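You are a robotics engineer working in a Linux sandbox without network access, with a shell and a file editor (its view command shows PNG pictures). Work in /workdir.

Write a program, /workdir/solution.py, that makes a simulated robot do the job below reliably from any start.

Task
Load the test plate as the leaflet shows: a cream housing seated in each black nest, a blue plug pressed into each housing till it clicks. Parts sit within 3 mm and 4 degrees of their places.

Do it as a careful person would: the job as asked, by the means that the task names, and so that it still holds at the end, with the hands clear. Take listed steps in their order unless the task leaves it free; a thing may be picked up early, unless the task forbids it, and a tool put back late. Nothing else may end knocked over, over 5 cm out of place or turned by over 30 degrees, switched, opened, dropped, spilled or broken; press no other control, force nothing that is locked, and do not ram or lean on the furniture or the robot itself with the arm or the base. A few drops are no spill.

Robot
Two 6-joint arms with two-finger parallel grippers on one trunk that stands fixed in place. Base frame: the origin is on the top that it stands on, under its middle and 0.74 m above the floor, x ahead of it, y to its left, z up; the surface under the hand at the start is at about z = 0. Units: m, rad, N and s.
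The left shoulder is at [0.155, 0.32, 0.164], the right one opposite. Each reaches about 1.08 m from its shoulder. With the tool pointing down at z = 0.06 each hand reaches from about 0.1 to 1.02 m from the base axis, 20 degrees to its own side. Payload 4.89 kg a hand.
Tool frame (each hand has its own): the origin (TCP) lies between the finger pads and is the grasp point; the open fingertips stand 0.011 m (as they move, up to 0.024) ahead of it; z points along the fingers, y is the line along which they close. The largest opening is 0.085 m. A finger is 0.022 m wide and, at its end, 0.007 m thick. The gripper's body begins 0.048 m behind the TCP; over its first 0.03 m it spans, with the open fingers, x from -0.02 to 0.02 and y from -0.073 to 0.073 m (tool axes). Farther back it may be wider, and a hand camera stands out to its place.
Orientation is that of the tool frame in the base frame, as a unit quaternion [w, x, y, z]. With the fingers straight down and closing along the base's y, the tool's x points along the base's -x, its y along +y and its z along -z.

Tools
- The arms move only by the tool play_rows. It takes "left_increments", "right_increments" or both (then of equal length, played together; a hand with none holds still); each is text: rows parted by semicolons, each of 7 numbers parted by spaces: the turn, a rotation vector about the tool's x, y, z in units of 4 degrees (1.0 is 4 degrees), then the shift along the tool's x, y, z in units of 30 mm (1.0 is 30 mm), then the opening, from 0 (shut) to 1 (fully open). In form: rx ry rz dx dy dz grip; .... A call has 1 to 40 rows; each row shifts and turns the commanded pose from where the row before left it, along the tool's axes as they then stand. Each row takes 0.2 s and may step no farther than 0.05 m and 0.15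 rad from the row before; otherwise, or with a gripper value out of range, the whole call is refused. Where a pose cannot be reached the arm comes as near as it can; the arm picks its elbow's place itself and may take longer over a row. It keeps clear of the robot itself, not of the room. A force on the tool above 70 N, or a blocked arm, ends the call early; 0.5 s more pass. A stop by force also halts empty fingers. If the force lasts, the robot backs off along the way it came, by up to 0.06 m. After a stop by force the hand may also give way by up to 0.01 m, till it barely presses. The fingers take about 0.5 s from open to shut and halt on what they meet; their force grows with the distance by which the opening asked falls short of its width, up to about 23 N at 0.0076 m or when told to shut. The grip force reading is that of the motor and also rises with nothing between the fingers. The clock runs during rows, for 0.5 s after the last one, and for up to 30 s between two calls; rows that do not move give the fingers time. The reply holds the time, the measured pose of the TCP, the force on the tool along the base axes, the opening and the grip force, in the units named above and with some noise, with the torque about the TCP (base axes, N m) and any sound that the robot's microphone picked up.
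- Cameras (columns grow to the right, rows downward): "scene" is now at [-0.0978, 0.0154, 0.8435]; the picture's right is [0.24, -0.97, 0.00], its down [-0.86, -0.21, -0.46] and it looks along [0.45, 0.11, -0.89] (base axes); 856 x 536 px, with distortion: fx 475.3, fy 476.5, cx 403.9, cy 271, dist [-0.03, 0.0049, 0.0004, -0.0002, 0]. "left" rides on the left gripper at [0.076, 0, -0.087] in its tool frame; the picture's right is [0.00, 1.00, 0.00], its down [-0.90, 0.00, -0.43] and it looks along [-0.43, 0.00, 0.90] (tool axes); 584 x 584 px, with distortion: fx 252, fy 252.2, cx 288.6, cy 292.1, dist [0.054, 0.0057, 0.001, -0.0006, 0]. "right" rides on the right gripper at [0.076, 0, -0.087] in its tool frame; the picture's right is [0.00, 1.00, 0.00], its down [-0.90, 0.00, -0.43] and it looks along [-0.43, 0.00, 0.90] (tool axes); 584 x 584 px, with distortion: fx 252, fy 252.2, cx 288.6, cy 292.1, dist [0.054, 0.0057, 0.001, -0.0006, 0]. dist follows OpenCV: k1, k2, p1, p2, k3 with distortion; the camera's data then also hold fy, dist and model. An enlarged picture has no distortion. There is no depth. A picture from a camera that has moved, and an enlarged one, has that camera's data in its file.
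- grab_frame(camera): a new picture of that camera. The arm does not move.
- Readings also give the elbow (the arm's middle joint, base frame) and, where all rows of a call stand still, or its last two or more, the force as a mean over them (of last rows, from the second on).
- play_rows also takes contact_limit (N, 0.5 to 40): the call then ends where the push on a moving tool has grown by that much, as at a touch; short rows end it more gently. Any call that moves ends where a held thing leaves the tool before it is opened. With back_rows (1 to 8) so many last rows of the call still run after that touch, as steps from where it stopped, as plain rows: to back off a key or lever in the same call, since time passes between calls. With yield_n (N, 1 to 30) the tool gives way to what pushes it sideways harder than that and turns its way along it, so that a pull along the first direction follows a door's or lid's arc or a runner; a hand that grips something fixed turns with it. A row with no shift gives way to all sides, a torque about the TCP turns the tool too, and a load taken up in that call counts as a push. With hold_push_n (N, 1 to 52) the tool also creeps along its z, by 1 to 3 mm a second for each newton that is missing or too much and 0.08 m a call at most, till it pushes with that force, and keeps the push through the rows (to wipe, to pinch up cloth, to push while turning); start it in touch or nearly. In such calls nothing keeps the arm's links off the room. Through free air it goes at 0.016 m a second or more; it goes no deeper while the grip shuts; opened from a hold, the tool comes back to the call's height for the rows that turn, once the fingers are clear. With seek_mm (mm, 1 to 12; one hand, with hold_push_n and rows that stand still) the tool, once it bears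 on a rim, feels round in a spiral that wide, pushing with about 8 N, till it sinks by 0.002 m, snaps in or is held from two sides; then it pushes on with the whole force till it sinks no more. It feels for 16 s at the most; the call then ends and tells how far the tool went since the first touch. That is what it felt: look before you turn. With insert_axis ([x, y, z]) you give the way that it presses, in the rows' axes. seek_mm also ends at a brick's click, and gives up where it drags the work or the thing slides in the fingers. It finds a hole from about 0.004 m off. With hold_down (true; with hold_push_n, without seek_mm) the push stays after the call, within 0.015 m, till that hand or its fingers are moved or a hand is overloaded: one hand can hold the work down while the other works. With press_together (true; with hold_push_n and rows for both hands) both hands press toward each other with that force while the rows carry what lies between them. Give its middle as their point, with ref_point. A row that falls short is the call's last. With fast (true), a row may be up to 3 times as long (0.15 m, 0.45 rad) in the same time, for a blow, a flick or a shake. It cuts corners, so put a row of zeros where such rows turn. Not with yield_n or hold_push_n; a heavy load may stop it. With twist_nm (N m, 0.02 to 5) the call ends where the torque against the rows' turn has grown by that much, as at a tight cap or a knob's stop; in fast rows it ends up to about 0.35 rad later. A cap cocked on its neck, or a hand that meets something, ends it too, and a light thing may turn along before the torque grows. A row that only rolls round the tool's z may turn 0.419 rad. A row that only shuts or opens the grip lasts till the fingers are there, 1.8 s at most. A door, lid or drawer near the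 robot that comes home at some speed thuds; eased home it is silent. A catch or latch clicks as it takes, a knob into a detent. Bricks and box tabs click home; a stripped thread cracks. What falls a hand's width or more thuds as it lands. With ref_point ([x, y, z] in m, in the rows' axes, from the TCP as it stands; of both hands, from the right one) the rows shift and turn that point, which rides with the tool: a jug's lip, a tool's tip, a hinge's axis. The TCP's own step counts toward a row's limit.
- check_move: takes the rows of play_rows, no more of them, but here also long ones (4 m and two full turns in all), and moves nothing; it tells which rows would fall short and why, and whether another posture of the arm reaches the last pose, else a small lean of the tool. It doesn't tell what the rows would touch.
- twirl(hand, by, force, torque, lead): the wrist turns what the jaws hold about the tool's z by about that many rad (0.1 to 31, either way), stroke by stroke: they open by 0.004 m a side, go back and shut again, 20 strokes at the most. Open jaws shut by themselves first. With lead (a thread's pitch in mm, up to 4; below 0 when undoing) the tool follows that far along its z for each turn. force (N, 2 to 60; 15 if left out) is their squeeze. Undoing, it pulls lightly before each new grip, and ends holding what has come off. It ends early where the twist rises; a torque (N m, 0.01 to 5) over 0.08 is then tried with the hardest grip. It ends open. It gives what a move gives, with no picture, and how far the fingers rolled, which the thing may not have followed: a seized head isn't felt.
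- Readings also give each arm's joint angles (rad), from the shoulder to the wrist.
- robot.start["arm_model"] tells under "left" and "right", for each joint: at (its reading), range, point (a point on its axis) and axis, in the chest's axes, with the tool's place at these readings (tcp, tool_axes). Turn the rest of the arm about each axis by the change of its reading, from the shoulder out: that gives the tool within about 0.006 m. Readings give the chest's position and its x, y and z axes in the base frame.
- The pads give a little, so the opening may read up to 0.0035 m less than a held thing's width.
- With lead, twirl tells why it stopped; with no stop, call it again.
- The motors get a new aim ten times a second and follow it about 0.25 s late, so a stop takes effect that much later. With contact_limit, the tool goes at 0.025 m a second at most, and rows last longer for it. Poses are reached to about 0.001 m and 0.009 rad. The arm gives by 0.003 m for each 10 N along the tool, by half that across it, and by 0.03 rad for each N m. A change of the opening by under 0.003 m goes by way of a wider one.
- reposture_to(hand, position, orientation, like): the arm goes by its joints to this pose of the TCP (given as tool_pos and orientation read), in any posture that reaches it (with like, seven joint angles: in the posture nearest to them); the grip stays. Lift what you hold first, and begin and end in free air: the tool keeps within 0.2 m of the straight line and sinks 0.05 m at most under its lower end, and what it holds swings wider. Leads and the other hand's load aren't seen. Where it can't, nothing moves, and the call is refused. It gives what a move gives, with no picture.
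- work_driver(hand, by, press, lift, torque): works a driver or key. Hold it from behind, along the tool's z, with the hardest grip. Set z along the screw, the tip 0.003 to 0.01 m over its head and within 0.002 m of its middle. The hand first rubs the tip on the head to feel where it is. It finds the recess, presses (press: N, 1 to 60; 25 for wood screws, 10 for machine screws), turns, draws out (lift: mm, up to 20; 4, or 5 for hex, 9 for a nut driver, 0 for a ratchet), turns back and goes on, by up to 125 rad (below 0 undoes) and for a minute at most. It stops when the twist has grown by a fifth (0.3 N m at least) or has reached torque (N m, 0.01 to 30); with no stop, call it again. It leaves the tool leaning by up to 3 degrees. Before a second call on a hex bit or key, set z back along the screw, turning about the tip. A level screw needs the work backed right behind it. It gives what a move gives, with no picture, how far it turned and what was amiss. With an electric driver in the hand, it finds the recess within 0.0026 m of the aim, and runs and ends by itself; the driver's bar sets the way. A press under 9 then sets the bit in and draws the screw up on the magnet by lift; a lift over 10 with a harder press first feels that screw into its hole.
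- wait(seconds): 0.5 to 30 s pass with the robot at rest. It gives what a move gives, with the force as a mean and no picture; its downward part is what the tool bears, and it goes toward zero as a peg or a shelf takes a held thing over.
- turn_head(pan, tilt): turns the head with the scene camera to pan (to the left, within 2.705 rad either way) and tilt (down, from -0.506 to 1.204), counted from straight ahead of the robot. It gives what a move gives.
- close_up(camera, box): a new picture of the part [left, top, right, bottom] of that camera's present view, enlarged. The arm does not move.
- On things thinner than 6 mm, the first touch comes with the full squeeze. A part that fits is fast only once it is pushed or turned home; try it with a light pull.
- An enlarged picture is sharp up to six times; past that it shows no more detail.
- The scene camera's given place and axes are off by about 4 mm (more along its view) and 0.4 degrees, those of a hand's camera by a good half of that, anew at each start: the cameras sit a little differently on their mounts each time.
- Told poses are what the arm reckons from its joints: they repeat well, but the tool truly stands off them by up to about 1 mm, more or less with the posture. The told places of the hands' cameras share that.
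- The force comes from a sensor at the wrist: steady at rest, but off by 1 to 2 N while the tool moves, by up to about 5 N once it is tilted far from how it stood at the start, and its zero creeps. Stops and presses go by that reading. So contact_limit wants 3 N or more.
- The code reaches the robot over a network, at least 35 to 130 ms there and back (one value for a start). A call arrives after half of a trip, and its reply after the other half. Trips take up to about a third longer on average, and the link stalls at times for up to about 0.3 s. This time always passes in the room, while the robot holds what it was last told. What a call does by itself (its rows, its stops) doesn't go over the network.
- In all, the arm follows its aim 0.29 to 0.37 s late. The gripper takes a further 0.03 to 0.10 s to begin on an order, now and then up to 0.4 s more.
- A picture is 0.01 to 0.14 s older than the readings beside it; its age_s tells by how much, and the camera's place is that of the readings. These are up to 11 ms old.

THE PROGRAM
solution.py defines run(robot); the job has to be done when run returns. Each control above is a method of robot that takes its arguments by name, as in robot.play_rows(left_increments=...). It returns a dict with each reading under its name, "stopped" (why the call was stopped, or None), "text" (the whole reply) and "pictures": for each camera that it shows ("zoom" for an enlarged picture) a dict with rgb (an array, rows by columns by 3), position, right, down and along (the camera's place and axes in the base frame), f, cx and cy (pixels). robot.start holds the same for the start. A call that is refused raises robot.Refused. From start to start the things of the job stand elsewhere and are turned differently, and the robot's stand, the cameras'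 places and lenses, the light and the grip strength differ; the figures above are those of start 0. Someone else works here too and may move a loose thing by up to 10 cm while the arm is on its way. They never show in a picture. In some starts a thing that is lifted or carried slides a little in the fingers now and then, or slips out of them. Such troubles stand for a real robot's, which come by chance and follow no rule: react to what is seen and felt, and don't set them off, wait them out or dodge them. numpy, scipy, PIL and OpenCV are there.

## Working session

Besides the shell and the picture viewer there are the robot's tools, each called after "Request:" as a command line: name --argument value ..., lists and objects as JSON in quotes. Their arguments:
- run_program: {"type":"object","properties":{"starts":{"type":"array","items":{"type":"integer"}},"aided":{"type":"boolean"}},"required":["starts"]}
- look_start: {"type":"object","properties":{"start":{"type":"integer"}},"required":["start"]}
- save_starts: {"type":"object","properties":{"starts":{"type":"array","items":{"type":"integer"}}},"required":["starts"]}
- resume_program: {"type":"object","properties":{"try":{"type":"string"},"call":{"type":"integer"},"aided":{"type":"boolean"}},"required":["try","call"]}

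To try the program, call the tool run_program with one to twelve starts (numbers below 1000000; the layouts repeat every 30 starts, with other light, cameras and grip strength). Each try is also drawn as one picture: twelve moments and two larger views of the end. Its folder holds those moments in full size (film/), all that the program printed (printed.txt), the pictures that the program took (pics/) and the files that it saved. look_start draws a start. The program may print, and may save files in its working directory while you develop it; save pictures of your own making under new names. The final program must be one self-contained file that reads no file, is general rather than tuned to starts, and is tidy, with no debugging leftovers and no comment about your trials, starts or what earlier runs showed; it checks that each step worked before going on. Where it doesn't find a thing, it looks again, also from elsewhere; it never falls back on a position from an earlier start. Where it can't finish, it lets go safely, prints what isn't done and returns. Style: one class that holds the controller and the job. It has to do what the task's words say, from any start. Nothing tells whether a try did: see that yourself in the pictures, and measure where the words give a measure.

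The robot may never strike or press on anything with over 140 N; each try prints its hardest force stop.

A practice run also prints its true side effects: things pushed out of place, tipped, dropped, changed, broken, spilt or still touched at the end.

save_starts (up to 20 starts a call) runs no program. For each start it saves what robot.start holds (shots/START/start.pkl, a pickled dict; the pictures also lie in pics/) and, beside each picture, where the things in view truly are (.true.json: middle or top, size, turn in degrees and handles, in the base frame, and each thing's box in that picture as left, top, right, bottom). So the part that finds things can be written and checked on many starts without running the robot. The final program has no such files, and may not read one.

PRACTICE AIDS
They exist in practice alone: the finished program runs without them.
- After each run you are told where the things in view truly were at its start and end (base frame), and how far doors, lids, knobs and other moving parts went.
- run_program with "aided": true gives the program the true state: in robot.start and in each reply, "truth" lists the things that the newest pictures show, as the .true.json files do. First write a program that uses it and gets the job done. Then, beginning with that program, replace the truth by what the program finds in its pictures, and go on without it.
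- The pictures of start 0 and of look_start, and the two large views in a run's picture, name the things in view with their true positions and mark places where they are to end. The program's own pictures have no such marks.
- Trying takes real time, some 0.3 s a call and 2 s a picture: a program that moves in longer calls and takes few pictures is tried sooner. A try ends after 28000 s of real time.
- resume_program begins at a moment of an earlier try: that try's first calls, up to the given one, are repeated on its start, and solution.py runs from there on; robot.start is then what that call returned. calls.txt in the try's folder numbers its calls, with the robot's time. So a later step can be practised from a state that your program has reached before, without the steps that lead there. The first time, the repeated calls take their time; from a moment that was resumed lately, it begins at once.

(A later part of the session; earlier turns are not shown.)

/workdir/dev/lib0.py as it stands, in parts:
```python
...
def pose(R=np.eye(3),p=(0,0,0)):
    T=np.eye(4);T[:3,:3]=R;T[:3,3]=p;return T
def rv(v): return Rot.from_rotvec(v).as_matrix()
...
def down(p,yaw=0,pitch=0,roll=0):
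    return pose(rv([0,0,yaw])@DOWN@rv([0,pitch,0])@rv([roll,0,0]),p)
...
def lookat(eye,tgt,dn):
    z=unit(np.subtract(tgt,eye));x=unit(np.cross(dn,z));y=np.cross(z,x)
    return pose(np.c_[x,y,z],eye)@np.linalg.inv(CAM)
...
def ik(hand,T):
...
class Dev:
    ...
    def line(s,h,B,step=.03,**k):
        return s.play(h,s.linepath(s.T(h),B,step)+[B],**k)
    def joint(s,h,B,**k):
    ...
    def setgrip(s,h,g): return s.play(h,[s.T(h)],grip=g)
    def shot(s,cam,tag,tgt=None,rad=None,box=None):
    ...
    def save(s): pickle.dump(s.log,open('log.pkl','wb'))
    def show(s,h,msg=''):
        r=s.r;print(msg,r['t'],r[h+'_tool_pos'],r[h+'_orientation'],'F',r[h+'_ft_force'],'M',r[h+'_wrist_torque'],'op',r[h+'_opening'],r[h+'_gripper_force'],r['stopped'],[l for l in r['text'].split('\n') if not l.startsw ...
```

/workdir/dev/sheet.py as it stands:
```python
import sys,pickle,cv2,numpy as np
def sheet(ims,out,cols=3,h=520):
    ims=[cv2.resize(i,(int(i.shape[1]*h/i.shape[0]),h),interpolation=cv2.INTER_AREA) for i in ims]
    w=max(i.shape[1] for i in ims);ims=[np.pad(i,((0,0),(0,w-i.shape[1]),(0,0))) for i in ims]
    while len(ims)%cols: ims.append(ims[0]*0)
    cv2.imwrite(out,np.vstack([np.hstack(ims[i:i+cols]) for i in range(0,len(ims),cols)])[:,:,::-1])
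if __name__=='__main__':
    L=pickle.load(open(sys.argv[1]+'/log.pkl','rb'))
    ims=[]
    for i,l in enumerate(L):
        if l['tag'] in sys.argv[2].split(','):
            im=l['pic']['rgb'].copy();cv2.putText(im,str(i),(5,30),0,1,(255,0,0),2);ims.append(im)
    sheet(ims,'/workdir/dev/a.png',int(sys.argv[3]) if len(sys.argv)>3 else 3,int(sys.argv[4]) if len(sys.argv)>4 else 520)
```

```bash
cd /workdir; head -c 1500 runs/007_start24/printed.txt | cut -c1-150; echo; head -c 1500 runs/007_start54/printed.txt| cut -c1-150; cat runs/006_start24/calls.txt | tail -8
```

```text
{'name': 'valve housing', 'centre': [0.083, 0.148, 0.052], 'size': [0.148, 0.052, 0.104], 'yaw': -85.0, 'tilt': 0, 'foot_top_z': [0.0, 0.104]}
closed 0.012 0.085 10.2 [0.0832, 0.1363, 0.0896] [-0.001, 0.736, -0.677, -0.001] F [-0.6, -2.2, 10.3] M [-0.12, 0.02, -0.02] op 0.0319 27.0 None []
lift 12.9 [0.0844, 0.1355, 0.1009] [0.001, 0.739, -0.674, 0.002] F [0.2, 0.1, -1.6] M [-0.02, 0.02, -0.01] op 0.0319 26.0 None []
    [0.084, 0.147, 0.063] -84.0 1
shake 23.9 [0.0836, 0.1359, 0.1051] [-0.001, 0.736, -0.677, 0.0] F [0.8, 0.4, -1.5] M [-0.05, 0.1, 0.0] op 0.0319 26.6 None []
    [0.083, 0.148, 0.067] -85.0 0
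STOP stopped in row 4 (right hand): the force on the tool changed by as much as was asked; the commanded pose now lies on the row's line, as far along
    [0.083, 0.148, 0.052] -85.0 0
closed 0.02 0.075 31.5 [0.0848, 0.1279, 0.0754] [0.0, 0.739, -0.674, -0.001] F [0.3, 0.6, 0.4] M [-0.08, 0.05, 0.01] op 0.0493 26.2 None []
lift 34.4 [0.0853, 0.128, 0.0945] [0.001, 0.736, -0.677, 0.004] F [0.4, 0.4, -1.6] M [-0.08, 0.06, -0.01] op 0.0493 27.0 None []
    [0.084, 0.148, 0.071] -85.0 1
shake 45.4 [0.0846, 0.1277, 0.0953] [-0.001, 0.737, -0.676, -0.003] F [0.3, 0.2, -1.4] M [-0.03, 0.04, -0.01] op 0.0493 26.0 None []
    [0.083, 0.148, 0.072] -85.0 0
    [0.084, 0.149, 0.052] -85.0 0
closed 0.012 0.065 52.8 [0.085, 0.1372, 0.0652] [0.0, 0.737, -0.676, -0.002] F [0.3, 0.3, 0.4] M [-0.02, 0.04, 0.01] op 0.0487 26.9 None []
lift 55.6 [0.085, 0.1375, 0.0842] [0.00

{'name': 'valve housing', 'centre': [0.083, 0.148, 0.052], 'size': [0.148, 0.052, 0.104], 'yaw': -85.0, 'tilt': 0, 'foot_top_z': [0.0, 0.104]}
closed 0.012 0.085 10.4 [0.0843, 0.1366, 0.0893] [-0.001, 0.739, -0.674, 0.0] F [-0.8, -2.4, 11.3] M [-0.13, -0.02, 0.0] op 0.032 28.9 None []
lift 13.2 [0.0836, 0.1354, 0.1015] [-0.001, 0.739, -0.674, 0.0] F [-0.5, 0.4, -1.0] M [-0.09, -0.08, -0.03] op 0.032 29.2 None []
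    [0.082, 0.147, 0.064] -85.0 0
shake 24.6 [0.0839, 0.1355, 0.1051] [0.001, 0.735, -0.678, 0.001] F [0.2, 0.1, -0.8] M [-0.03, 0.0, -0.02] op 0.032 28.9 None []
    [0.083, 0.148, 0.068] -85.0 0
STOP stopped in row 4 (right hand): the force on the tool changed by as much as was asked; the commanded pose now lies on the row's line, as far along
    [0.083, 0.149, 0.052] -85.0 0
closed 0.02 0.075 32.6 [0.0847, 0.1294, 0.0758] [0.0, 0.738, -0.674, -0.002] F [0.2, -0.1, 3.5] M [-0.08, 0.05, -0.03] op 0.0488 28.2 None []
lift 35.4 [0.0848, 0.1295, 0.094] [0.0, 0.735, -0.678, -0.001] F [-0.5, -0.5, -0.5] M [0.03, -0.09, -0.03] op 0.0488 29.4 None []
    [0.083, 0.148, 0.07] -85.0 0
shake 46.7 [0.0843, 0.1289, 0.0951] [-0.003, 0.737, -0.676, 0.0] F [0.1, 0.0, -0.6] M [-0.06, -0.01, 0.0] op 0.0488 29.4 None []
    [0.083, 0.148, 0.071] -85.0 0
    [0.083, 0.148, 0.052] -85.0 0
closed 0.012 0.065 54.5 [0.084, 0.1363, 0.0655] [0.0, 0.74, -0.672, 0.004] F [-0.6, 0.7, 0.6] M [-0.13, -0.09, -0.02] op 0.0491 29.3 None []
lift 57.3 [0.0841, 0.1357, 0.0843] [0.001, 
17 34.0 s grab_frame
18 35.9 s play_rows
19 35.9 s grab_frame
20 38.1 s play_rows
21 39.2 s wait
22 39.3 s grab_frame
23 41.9 s play_rows
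24 44.8 s play_rows
```

```bash
cd /workdir; cat > dev/e4.py <<'E'
def run(robot):
    d=Dev(robot)
    tr=robot.start['truth']
    H=[t for t in tr if t['name']=='valve housing' and t['centre'][0]<.2][0]
    d.shot('scene','s0')
    d.joint('left',down((.35,.85,.35),1.2))
    h='right'
    c=np.array(H['centre']);yaw=np.radians(H['yaw']);ax=np.array([np.cos(yaw),np.sin(yaw),0])
    P=np.array([.3,-.1,.35])
    d.joint(h,down(P,0))
    V=lookat((.33,.25,.38),P+[0,0,.05],(1,0,0));print(ik('left',V),V[:3,3])
    d.joint('left',V)
    d.shot('left','grip',P+[0,0,.07],.13)
    d.joint(h,down(P,np.pi/2))
    for g in (1,.7,.4):
        d.setgrip(h,g);d.shot('left','grip',P+[0,0,.07],.13)
    d.setgrip(h,1)
    d.joint('left',down((.35,.85,.35),1.2))
    G=down(c*[1,1,0]+ax*.008+[0,0,.064],yaw+np.pi)
    d.joint(h,pose(p=(0,0,.12))@G)
    d.line(h,G)
    d.setgrip(h,0);d.show(h,'closed')
    d.line(h,pose(p=(0,0,.2))@G)
    d.joint(h,down(P,np.pi/2))
    V=lookat((.3,.25,.34),P-[0,0,.01],(1,0,0));print(ik('left',V),V[:3,3])
    d.joint('left',V)
    for yaw,roll in ((np.pi/2,0),(np.pi/4,0),(0,0),(-np.pi/4,0),(-np.pi/2,0),(np.pi*.75,0),(np.pi*.95,0),(np.pi/2,0),(0,0),(0,.7),(0,1.25)):
        T=down(P,yaw);T[:3,:3]=rv([roll,0,0])@T[:3,:3]
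        print(yaw,roll,ik(h,T))
        d.line(h,T);d.shot('left','hs',P+.01*T[:3,2],.095)
    d.save()
E
cat dev/lib0.py dev/e4.py > solution.py
```

```text
(no output)
```

Request:
run_program --starts '[23]' --aided true

```text
start 23: the program ran to its end; ended at 74 s after 42 calls; force stops 0; side effects: load housing is still touched; picture: runs/008_start23/film.png
truly, at the start (base frame, m): valve housing middle [0.13, 0.186, 0.052], turned 93.0 degrees; valve housing middle [0.29, 0.425, 0.06], turned -94.0 degrees; valve housing middle [0.387, 0.418, 0.06], turned -94.0 degrees; test plug middle [0.074, -0.05, 0.013], turned 37.0 degrees; test plug middle [0.482, -0.174, 0.013], turned 154.0 degrees; test plug middle [0.446, 0.042, 0.013], turned -53.0 degrees; leaflet middle [0.612, -0.585, 0.133], turned -90.0 degrees; retaining cap middle [0.388, -0.273, 0.012], turned 90.0 degrees; diaphragm middle [0.388, -0.34, 0.012], turned 90.0 degrees; pocket tray middle [0.29, 0.423, 0.011], turned -94.0 degrees; plunger middle [0.388, -0.42, 0.018], turned 90.0 degrees; leaflet middle [0.623, 0.086, 0.133], turned -93.0 degrees; retaining cap middle [0.318, -0.273, 0.012], turned 90.0 degrees; diaphragm middle [0.318, -0.34, 0.012], turned 90.0 degrees; diaphragm tray middle [0.318, -0.305, 0.005], turned -90.0 degrees; plunger middle [0.318, -0.42, 0.018], turned 90.0 degrees
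truly, at the end (base frame, m): valve housing middle [0.333, -0.089, 0.339], turned -173.0 degrees; valve housing middle [0.29, 0.425, 0.06], turned -94.0 degrees; valve housing middle [0.387, 0.418, 0.06], turned -94.0 degrees; test plug middle [0.074, -0.05, 0.013], turned 37.0 degrees; test plug middle [0.482, -0.174, 0.013], turned 154.0 degrees; test plug middle [0.446, 0.042, 0.013], turned -53.0 degrees; plug tray middle [0.328, -0.135, 0.006], turned -90.0 degrees; retaining cap middle [0.318, -0.273, 0.012], turned 90.0 degrees; retaining cap middle [0.248, -0.273, 0.012], turned 90.0 degrees; leaflet middle [0.623, 0.086, 0.133], turned -93.0 degrees; retaining cap middle [0.388, -0.273, 0.012], turned 90.0 degrees; diaphragm tray middle [0.318, -0.305, 0.005], turned -90.0 degrees; diaphragm middle [0.318, -0.34, 0.012], turned 90.0 degrees; diaphragm middle [0.248, -0.34, 0.012], turned 90.0 degrees; diaphragm middle [0.388, -0.34, 0.012], turned 90.0 degrees; pocket tray middle [0.29, 0.423, 0.011], turned -94.0 degrees
[-0.14521962  0.07403534  1.7907199   0.21539337  0.67771584 -1.66093905] [0.35155647 0.13668929 0.3864749 ]
closed 35.9 [0.1298, 0.193, 0.0648] [-0.001, 0.688, 0.725, 0.001] F [0.0, -0.2, 0.0] M [0.03, -0.05, 0.03] op 0.054 31.9 None []
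short 0.002111871208194293 t: 44.0
left_tool_pos: [0.3515, 0.8496, 0.3494]
left_orientation: [-0.001, -0.564, 0.826, -0.001]
left_ft_force: [-0.5, 0.2, -0.3]
left_wrist_torque: [-0.03, -0.07, -0.02]
left_opening: 0.0853
left_gripper_force: 0.0
left_joint angles: [-1.236, 0.024, 0.0, 1.539, 1.56, 1.571, -0.038]
left_elbow: [0.0699, 0.4268, 0.589]
right_tool_pos: [0.2993, -0.0994, 0.3519]
right_orientation: [-0.001, -0.707, 0.707, -0.002]
right_ft_force: [-0.3, 0.4, -1.1]
right_wrist_torque: [-0.09, -0.01, -0.01]
right_opening: 0.054
right_gripper_force: 31.0
right_joint angles: [0.592, -0.271, 0.0, 1.791, 1.518, 1.576, -0.979]
right_elbow: [-0.0378, -0.478, 0.573]
right joints allow a turn about the tool's z of: [4.014, -2.094]
chest position: [-0.0, -0.0, 0.164]
chest axes: [[1.0, 0.0, 0.0], [0.0, 1.0, 0.0], [0.0, 0.0, 1.0]]
head pan, tilt: [0.375, 1.141]
[-0.19406195 -0.0151422   1.97571077  0.38977224  0.6389678  -1.57079633] [0.33115495 0.13875572 0.34      ]
1.5707963267948966 0 [ 0.58568999 -0.27318187  1.7961024   1.52292054  1.57079633 -0.98510634]
0.7853981633974483 0 [ 0.58568999 -0.27318187  1.7961024   1.52292054  1.57079633 -0.19970818]
0 0 [ 0.58568999 -0.27318187  1.7961024   1.52292054  1.57079633  0.58568999]
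-0.7853981633974483 0 [ 0.58568999 -0.27318187  1.7961024   1.52292054  1.57079633  1.37108815]
-1.5707963267948966 0 [ 0.58568999 -0.27318187  1.7961024   1.52292054  1.57079633  2.15648631]
2.356194490192345 0 [ 0.58568999 -0.27318187  1.7961024   1.52292054  1.57079633 -1.7705045 ]
2.9845130209103035 0 [ 0.58568999 -0.27318187  1.7961024   1.52292054  1.57079633 -2.39882303]
1.5707963267948966 0 [ 0.58568999 -0.27318187  1.7961024   1.52292054  1.57079633 -0.98510634]
0 0 [ 0.58568999 -0.27318187  1.7961024   1.52292054  1.57079633  0.58568999]
0 0.7 [ 0.12072991 -0.58146074  2.13735007  1.65698604  0.87691164  0.15731025]
0 1.25 [-0.18978953 -0.65687591  2.29117861  1.11792502  0.37105695 -0.54717342]
```

```bash
cd /workdir; python3 dev/sheet.py runs/008_start23 grip 4 430; cp dev/a.png dev/b.png; python3 dev/sheet.py runs/008_start23 hs 4 430
```

```text
(no output)
```

View /workdir/dev/b.png

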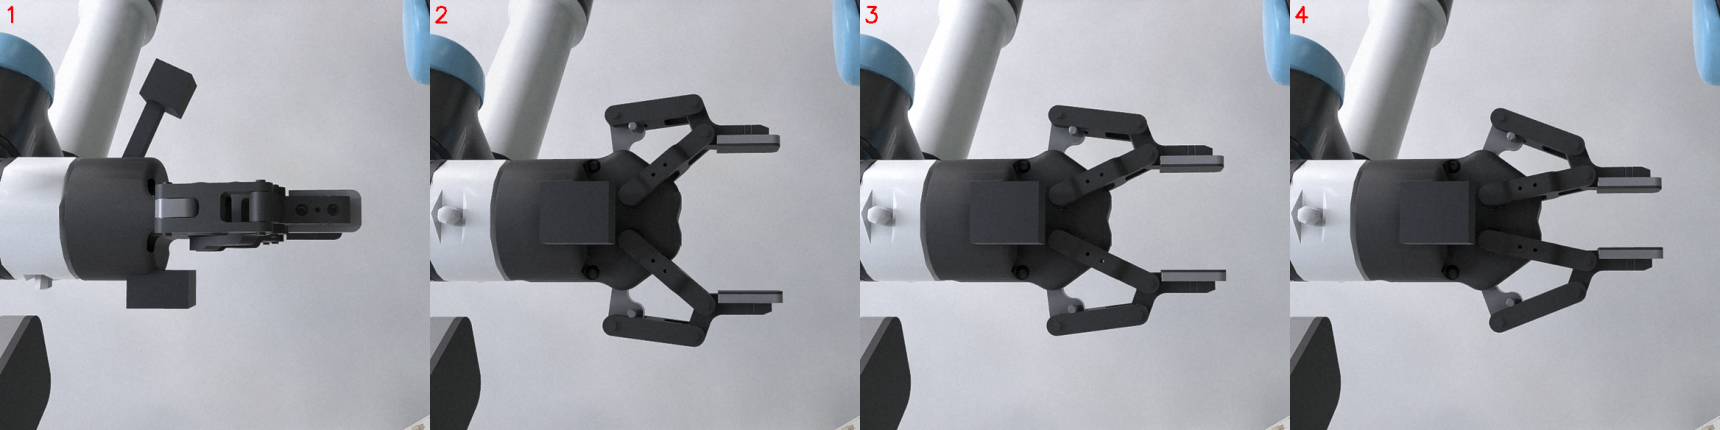

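View /workdir/dev/a.png

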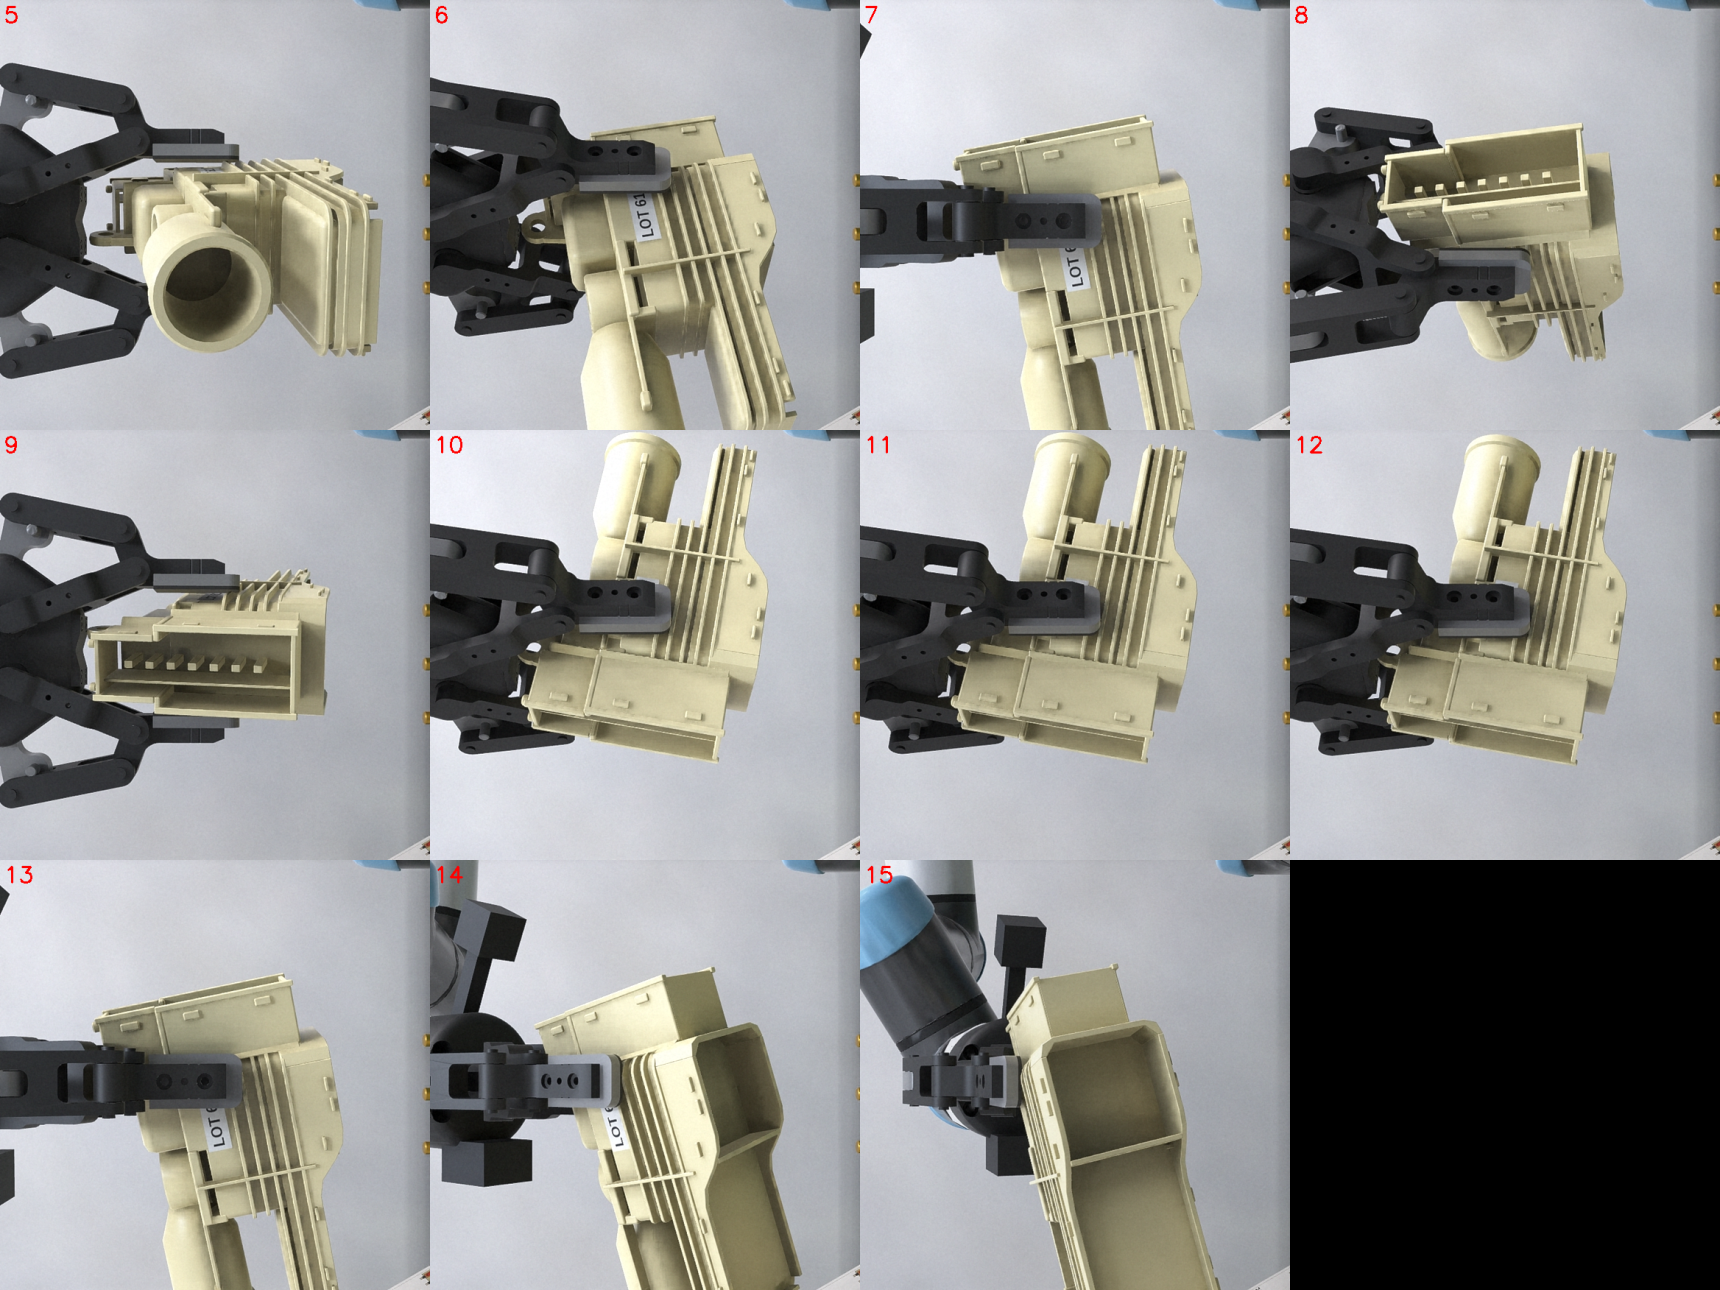

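```bash
cd /workdir/dev; cat > g1.py <<'E'
from lib0 import *
from scipy.optimize import least_squares
L=pickle.load(open('../runs/008_start23/log.pkl','rb'))
for i in (0,4,5,7): print(i,[(t['centre'],t['yaw'],t['tilt']) for t in L[i]['truth'] if t['name']=='valve housing'], np.round(L[i]['T']['right'][:3,3],4))
L=pickle.load(open('../runs/005_start24/log.pkl','rb'))
def camT(p): return pose(Rot.from_matrix(np.c_[p['right'],p['down'],p['along']]).as_matrix(),p['position'])
def proj(p,C,X):
    Y=(X-C[:3,3])@C[:3,:3];return Y[...,:2]/Y[...,2:]*p['f']+[p['cx'],p['cy']]
org={2:(0,0),4:(520,0),6:(1040,0),8:(0,520),10:(520,520)}
obs={
's2a':{2:(218,296),4:(738,292),6:(1266,219),8:(297,821),10:(723,780)},
's2b':{2:(253,296),4:(772,291),6:(1267,250),8:(297,790),10:(750,797)},
's1a':{2:(377,296),4:(893,291),6:(1270,347),8:(300,665),10:(830,849)},
's1b':{2:(412,297),4:(927,290),6:(1271,369),8:(301,625),10:(849,862)},
's3a':{2:(59,296),4:(584,292),6:(1259,40),8:(293,940),10:(572,683)},
's3b':{2:(94,296),4:(618,292),6:(1261,85),8:(293,916),10:(610,707)},
'bolt1':{2:(461,192),4:(991,185),6:(1360,394),8:(178,557),10:(941,817)},
'up2_far_a':{2:(161,443),4:(693,473),6:(1102,270),8:(441,853+80)},
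'up2_far_b':{2:(291,443),4:(807,474),6:(1126,374),8:(455,835)},
'ring2':{2:(229,407),4:(752,423),6:(1150,286),8:(409,855),10:(803,967-0) if 0 else (681,915)},
'pyr2b':{2:(254,216),4:(771,218),6:(1348,262),8:(218,793)},
'blk2a':{2:(186,379),4:(710,361),6:(1178,190),8:(373,858)},
}
keys=list(obs)
def res(x):
    E=pose(rv(x[:3]),x[3:6]);X=x[6:].reshape(-1,3);r=[x[:3]/.005,x[3:6]/.003]
    for k,P in zip(keys,X):
        for i,uv in obs[k].items():
            p=L[i]['pic'];s=p['rgb'].shape[0]/520
            r.append(proj(p,camT(p)@E,P)-((np.array(uv)-org[i]+.5)*s-.5))
    return np.concatenate(r)
o=least_squares(res,np.r_[np.zeros(6),np.tile([.33,.1,.03],len(keys))],loss='soft_l1',x_scale=.001)
print(np.round(o.x[:6],4));print(np.round(o.fun[6:].reshape(-1,2),0).tolist())
for k,P in zip(keys,o.x[6:].reshape(-1,3)):print(k,np.round(P*1000,1))
np.save('E24.npy',o.x[:6])
E
python3 g1.py
```

```text
0 [([0.13, 0.186, 0.052], 93.0, 0), ([0.29, 0.425, 0.06], -94.0, 0), ([0.387, 0.418, 0.06], -94.0, 0)] [ 0.6542 -0.2825  0.2721]
4 [([0.117, 0.161, 0.051], 80.0, 11), ([0.29, 0.425, 0.06], -94.0, 0), ([0.387, 0.418, 0.06], -94.0, 0)] [ 0.3    -0.1005  0.3497]
5 [([0.306, -0.066, 0.336], -102.0, 11), ([0.29, 0.425, 0.06], -94.0, 0), ([0.387, 0.418, 0.06], -94.0, 0)] [ 0.2997 -0.1     0.35  ]
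7 [([0.333, -0.107, 0.336], 168.0, 11), ([0.29, 0.425, 0.06], -94.0, 0), ([0.387, 0.418, 0.06], -94.0, 0)] [ 0.2997 -0.1001  0.3499]
[ 0.0005 -0.0023  0.0004 -0.0007 -0.     -0.0012]
[[-0.0, 0.0], [-0.0, -1.0], [-0.0, -0.0], [-1.0, -0.0], [-0.0, 1.0], [-0.0, 0.0], [-0.0, -0.0], [0.0, 0.0], [0.0, -0.0], [-0.0, 0.0], [0.0, 1.0], [-0.0, -1.0], [1.0, -0.0], [1.0, 0.0], [0.0, 1.0], [-0.0, -0.0], [-0.0, -0.0], [0.0, 1.0], [1.0, -0.0], [0.0, -0.0], [0.0, -0.0], [0.0, 0.0], [0.0, -0.0], [0.0, 0.0], [-0.0, 0.0], [0.0, -0.0], [-0.0, -0.0], [0.0, -0.0], [1.0, 0.0], [0.0, 0.0], [-0.0, 1.0], [-0.0, -1.0], [0.0, 0.0], [-0.0, -0.0], [-0.0, 1.0], [2.0, -0.0], [2.0, 0.0], [-1.0, -1.0], [-4.0, 4.0], [-1.0, -1.0], [-0.0, 0.0], [0.0, 0.0], [1.0, -1.0], [0.0, 1.0], [0.0, -1.0], [0.0, 3.0], [0.0, 1.0], [-1.0, -1.0], [0.0, -0.0], [1.0, 3.0], [0.0, -5.0], [-1.0, 0.0], [-3.0, -1.0], [-0.0, 0.0], [-3.0, 1.0], [-1.0, -7.0]]
s2a [354.7  52.4  30.9]
s2b [354.6  76.5  30.3]
s1a [354.4 162.1  30.4]
s1b [354.7 186.   30. ]
s3a [354.8 -56.8  31. ]
s3b [354.7 -32.9  30.6]
bolt1 [282.3 223.5  12.2]
up2_far_a [417.4  31.5 132.3]
up2_far_b [415.9  97.7 134.3]
ring2 [409.4  64.1 100.5]
pyr2b [299.4  77.3  31.9]
blk2a [408.9  29.9  42.2]
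```

```bash
cd /workdir/dev; cat > rect.py <<'E'
from lib0 import *
def camT(p): return pose(Rot.from_matrix(np.c_[p['right'],p['down'],p['along']]).as_matrix(),p['position'])
def proj(p,C,X):
    Y=(X-C[:3,3])@C[:3,:3];return Y[...,:2]/Y[...,2:]*p['f']+[p['cx'],p['cy']]
def rect(p,C,T,axes,val,ra,rb,s=5,label=''):
    a=np.arange(ra[0],ra[1],1/s);b=np.arange(rb[1],rb[0],-1/s);A,B=np.meshgrid(a,b)
    X=np.zeros(A.shape+(3,));X[...,axes[0]]=A;X[...,axes[1]]=B;X[...,3-sum(axes)]=val
    uv=proj(p,C,(X/1000)@T[:3,:3].T+T[:3,3]).astype(np.float32)
    im=cv2.remap(p['rgb'],uv[...,0],uv[...,1],cv2.INTER_CUBIC)
    return im
def grid(im,ra,rb,s,label='',gamma=1):
    im=(255*(im/255.)**gamma).astype(np.uint8);o=im.copy()
    for a in range(-(-ra[0]//10)*10,ra[1],10):
        u=int(round((a-ra[0])*s));cv2.line(o,(u,0),(u,im.shape[0]),(0,90,255),1)
    for b in range(-(-rb[0]//10)*10,rb[1],10):
        v=int(round((rb[1]-b)*s));cv2.line(o,(0,v),(im.shape[1],v),(0,90,255),1)
    o=cv2.addWeighted(o,.35,im,.65,0)
    for a in range(-(-ra[0]//10)*10,ra[1],10): cv2.putText(o,str(a),(int((a-ra[0])*s)-8,12),0,.4,(255,0,0),1)
    for b in range(-(-rb[0]//10)*10,rb[1],10): cv2.putText(o,str(b),(0,int((rb[1]-b)*s)+4),0,.4,(255,0,0),1)
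    cv2.putText(o,label,(30,im.shape[0]-8),0,.6,(255,0,255),2)
    return o
def tile(ims,out,cols):
    h=max(i.shape[0] for i in ims);w=max(i.shape[1] for i in ims);ims=[np.pad(i,((0,h-i.shape[0]),(0,w-i.shape[1]),(0,0))) for i in ims]
    while len(ims)%cols: ims.append(ims[0]*0)
    cv2.imwrite(out,np.vstack([np.hstack(ims[i:i+cols]) for i in range(0,len(ims),cols)])[:,:,::-1])
E
cat > g2.py <<'E'
from rect import *
L=pickle.load(open('../runs/005_start24/log.pkl','rb'));e=np.load('E24.npy');E=pose(rv(e[:3]),e[3:])
T=pose(p=(.3546,.0645,0));ims=[]
for i,ax,v,ra,rb,s in [(2,(0,1),28,(-85,70),(-45,45),5),(4,(0,1),28,(-85,70),(-45,45),5),(2,(0,1),42,(-85,70),(-45,45),5),(4,(0,1),42,(-85,70),(-45,45),5),(6,(0,2),-34,(-85,70),(0,90),5),(2,(0,1),10,(-140,90),(-190,190),1.2)]:
    p=L[i]['pic'];ims.append(grid(rect(p,camT(p)@E,T,ax,v,ra,rb,s),ra,rb,s,f'{i} {ax} {v}',.6))
p=L[1]['pic'];ims[-1]=rect(L[2]['pic'],camT(L[2]['pic'])@E,T,(1,0),10,(-190,190),(-140,80),2);ims[-1]=grid(ims[-1],(-190,190),(-140,80),2)
tile(ims,'a.png',2)
E
python3 g2.py
```

```text
(no output)
```

View /workdir/dev/a.png

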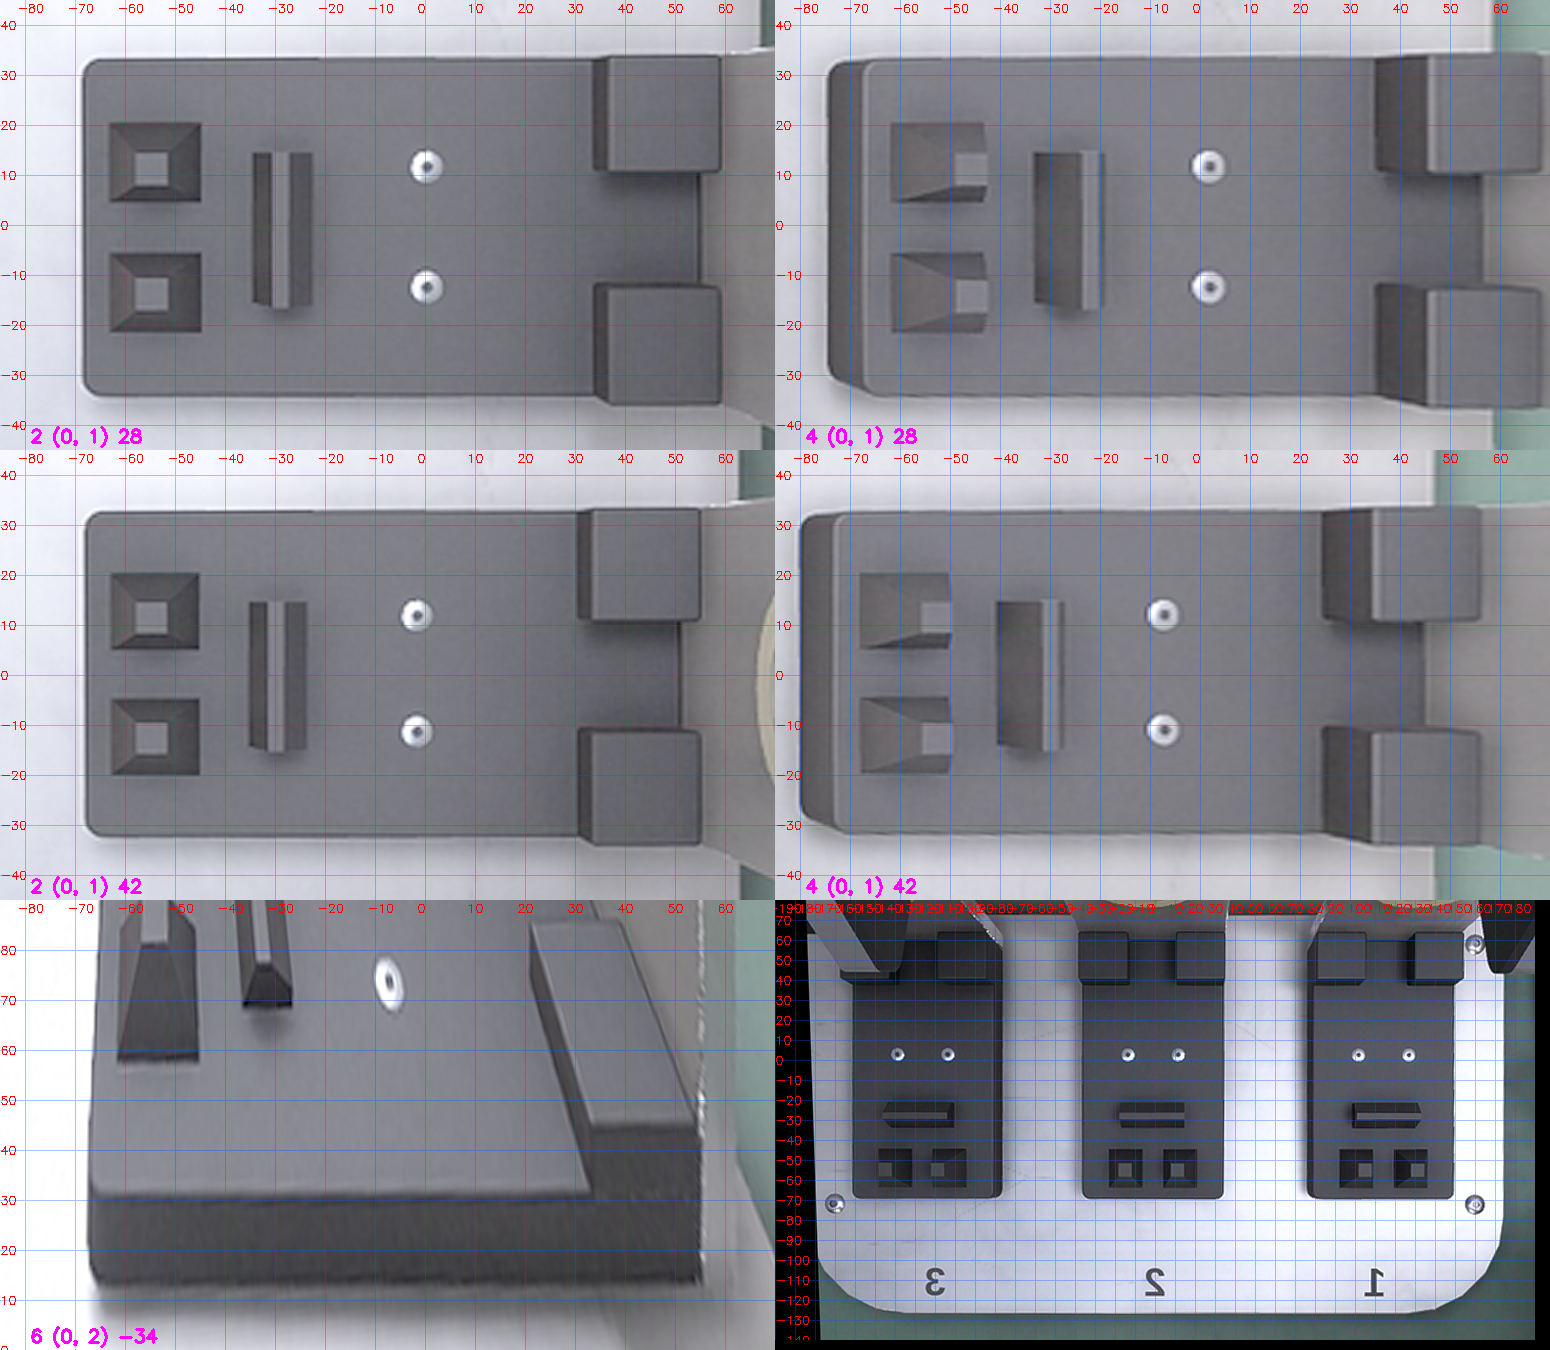

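```bash
cd /workdir; cat > dev/e5.py <<'E'
def run(robot):
    d=Dev(robot)
    h='right'
    def tru():
        d.shot(h,'in');t=min([t for t in d.log[-1]['truth'] if t['name']=='valve housing'],key=lambda t:np.linalg.norm(t['centre']-d.T(h)[:3,3]));print('   ',t['centre'],t['yaw'],t['tilt']);return t
    def grasp(t,up=0):
        c=np.array(t['centre']);yaw=np.radians(t['yaw']);ax=np.array([np.cos(yaw),np.sin(yaw),0])
        return down(c+ax*.008+[0,0,.012+up],yaw+np.pi)
    H=[t for t in robot.start['truth'] if t['name']=='valve housing' and t['centre'][0]<.2][0]
    d.shot('scene','s0')
    d.joint('left',down((.35,.85,.35),1.2))
    d.joint(h,grasp(H,.12));H=tru();d.line(h,grasp(H,.12));H=tru()
    G=grasp(H);d.line(h,G)
    d.setgrip(h,0);d.show(h,'closed');tru()
    d.line(h,pose(p=(0,0,.2))@G)
    P=np.array([.3,-.2,.35])
    d.joint(h,down(P,np.pi/2))
    V=lookat((.3,.33,.34),P-[0,0,.01],(1,0,0))
    d.joint('left',V)
    for yaw,roll in ((np.pi/2,0),(np.pi/4,0),(0,0),(-np.pi/4,0),(-np.pi/2,0),(-np.pi*.75,0),(-np.pi*.5,0),(0,0),(0,.7),(0,0)):
        T=down(P,yaw);T[:3,:3]=rv([roll,0,0])@T[:3,:3]
        d.line(h,T);d.shot('left','hs',P+.012*T[:3,2],.095)
    d.joint('left',down((.35,.85,.35),1.2))
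    N=np.array([.3546-.0205-.008,.0645,.03+.064])
    d.joint(h,down(N+[0,0,.12],0));tru()
    d.line(h,down(N+[0,0,.025],0));tru();d.shot('scene','seat',N,.1)
    d.line(h,down(N+[0,0,-.004],0),step=.004,contact_limit=5);d.show(h,'seat');tru();d.shot('scene','seat',N,.1)
    d.r=robot.wait(seconds=1);d.show(h,'seat')
    d.setgrip(h,.85);tru()
    d.line(h,down(N+[0,0,.12],0));tru()
    c=N-[0,0,.0]
    for e,dn in [((.335,.0645,.36),(1,0,0)),((.2,.0645,.33),(1,0,0)),((.33,-.12,.3),(0,1,0)),((.33,.2,.33),(0,-1,0)),((.2,-.08,.3),(1,1,0))]:
        d.joint(h,lookat(e,c,dn));d.shot(h,'sz',c,.12)
    d.save()
E
cat dev/lib0.py dev/e5.py > solution.py
```

```text
(no output)
```

Request:
run_program --starts '[84]' --aided true

```text
start 84: the program ran to its end; ended at 82 s after 56 calls; force stops 0; side effects: none; picture: runs/009_start84/film.png
truly, at the start (base frame, m): valve housing middle [0.083, 0.148, 0.052], turned -85.0 degrees; valve housing middle [0.34, 0.36, 0.06], turned -95.0 degrees; valve housing middle [0.436, 0.351, 0.06], turned -95.0 degrees; test plug middle [0.482, -0.15, 0.013], turned 131.0 degrees; test plug middle [0.127, -0.002, 0.013], turned -46.0 degrees; test plug middle [0.171, -0.063, 0.013], turned 8.0 degrees; leaflet middle [0.629, 0.104, 0.133], turned -89.0 degrees; pocket tray middle [0.34, 0.358, 0.011], turned -95.0 degrees; plug tray middle [0.328, -0.185, 0.006], turned -90.0 degrees
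truly, at the end (base frame, m): valve housing middle [0.335, 0.065, 0.083], turned -180.0 degrees; valve housing middle [0.34, 0.36, 0.06], turned -95.0 degrees; valve housing middle [0.436, 0.351, 0.06], turned -95.0 degrees; test plug middle [0.482, -0.15, 0.013], turned 131.0 degrees; test plug middle [0.127, -0.002, 0.013], turned -46.0 degrees; test plug middle [0.171, -0.063, 0.013], turned 8.0 degrees; plug tray middle [0.328, -0.185, 0.006], turned -90.0 degrees; retaining cap middle [0.248, -0.323, 0.012], turned 90.0 degrees; retaining cap middle [0.318, -0.323, 0.012], turned 90.0 degrees; leaflet middle [0.629, 0.104, 0.133], turned -89.0 degrees; diaphragm tray middle [0.318, -0.355, 0.005], turned -90.0 degrees; pocket tray middle [0.34, 0.358, 0.011], turned -95.0 degrees; diaphragm middle [0.248, -0.39, 0.012], turned 90.0 degrees; diaphragm middle [0.318, -0.39, 0.012], turned 90.0 degrees
ft_wrist_torque: [0.0, -0.09, 0.01]
left_opening: 0.0853
left_gripper_force: 0.0
left_joint angles: [-1.241, 0.019, 0.0, 1.545, 1.566, 1.569, -0.042]
left_elbow: [0.0689, 0.4249, 0.589]
right_tool_pos: [0.3016, -0.1977, 0.3492]
right_orientation: [0.001, 0.708, -0.707, -0.001]
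right_ft_force: [0.0, 0.3, -1.2]
right_wrist_torque: [-0.06, 0.0, -0.01]
right_opening: 0.0492
right_gripper_force: 42.0
right_joint angles: [0.323, -0.461, 0.0, 1.911, 1.449, 1.571, -1.25]
right_elbow: [-0.121, -0.4729, 0.5449]
right joints allow a turn about the tool's z of: [4.189, -1.745]
chest position: [0.0001, -0.0001, 0.1639]
chest axes: [[1.0, -0.0001, 0.0], [0.0001, 1.0, 0.0], [0.0, 0.0, 1.0]]
head pan, tilt: [0.124, 1.152]
short 0.0031032241298365603 t: 51.4
left_tool_pos: [0.3485, 0.8497, 0.3473]
left_orientation: [0.001, -0.565, 0.825, -0.001]
left_ft_force: [-0.3, 0.1, 0.8]
left_wrist_torque: [-0.01, -0.04, 0.01]
left_opening: 0.0853
left_gripper_force: 0.1
left_joint angles: [-1.243, 0.019, 0.0, 1.55, 1.569, 1.567, -0.044]
left_elbow: [0.0691, 0.4251, 0.5889]
right_tool_pos: [0.2999, -0.1998, 0.3494]
right_orientation: [0.0, -0.001, 1.0, 0.004]
right_ft_force: [0.2, 0.3, -1.4]
right_wrist_torque: [-0.06, 0.03, 0.01]
right_opening: 0.0492
right_gripper_force: 42.0
right_joint angles: [0.314, -0.471, 0.0, 1.918, 1.449, 1.564, 0.312]
right_elbow: [-0.126, -0.473, 0.543]
left joints allow a turn about the tool's z of: [2.967, -2.967]
chest position: [0.0001, -0.0001, 0.1639]
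chest axes: [[1.0, 0.0001, 0.0], [-0.0001, 1.0, 0.0], [0.0, 0.0, 1.0]]
head pan, tilt: [0.124, 1.152]
    [0.335, 0.064, 0.201] -180.0 1
    [0.335, 0.065, 0.107] -180.0 1
STOP stopped in row 9 (right hand): the force on the tool changed by as much as was asked; the commanded pose now lies on the row's line, as far along as the tool got
seat 58.4 [0.327, 0.0649, 0.0952] [0.002, -0.001, 1.0, 0.001] F [0.5, -0.4, 0.8] M [-0.01, -0.02, 0.03] op 0.0492 42.3 stopped in row 9 (right hand): the force on the tool changed by as much as was asked; the commanded pose now lies on the row's line, as far along as the tool got ["stopped in row 9 (right hand): the force on the tool changed by as much as was asked; the commanded pose now lies on the row's line, as far along as the tool got"]
    [0.335, 0.065, 0.083] -180.0 0
seat 60.2 [0.327, 0.0648, 0.0952] [0.002, -0.001, 1.0, 0.001] F [0.5, -0.3, 0.5] M [0.01, -0.02, 0.03] op 0.0492 42.7 None []
    [0.335, 0.065, 0.083] -180.0 0
    [0.335, 0.065, 0.083] -180.0 0
```

```bash
cd /workdir; python3 - <<'E'
import pickle,numpy as np
L=pickle.load(open('runs/009_start84/log.pkl','rb'))
for i,l in enumerate(L):
    if l['tag']=='hs': print(i,[(t['centre'],t['yaw'],t['tilt']) for t in l['truth'] if t['name']=='valve housing' and t['centre'][2]>.2])
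E
python3 dev/sheet.py runs/009_start84 sz,seat 4 400
```

```text
4 [([0.3, -0.192, 0.338], -90.0, 1)]
5 [([0.306, -0.195, 0.338], -135.0, 0)]
6 [([0.308, -0.2, 0.338], -180.0, 0)]
7 [([0.306, -0.206, 0.337], 136.0, 0)]
8 [([0.3, -0.208, 0.338], 90.0, 1)]
9 [([0.295, -0.206, 0.337], 45.0, 1)]
10 [([0.301, -0.208, 0.338], 90.0, 1)]
11 [([0.308, -0.2, 0.337], -180.0, 0)]
12 [([0.307, -0.192, 0.341], -180.0, 40)]
13 [([0.308, -0.2, 0.337], -180.0, 1)]
```

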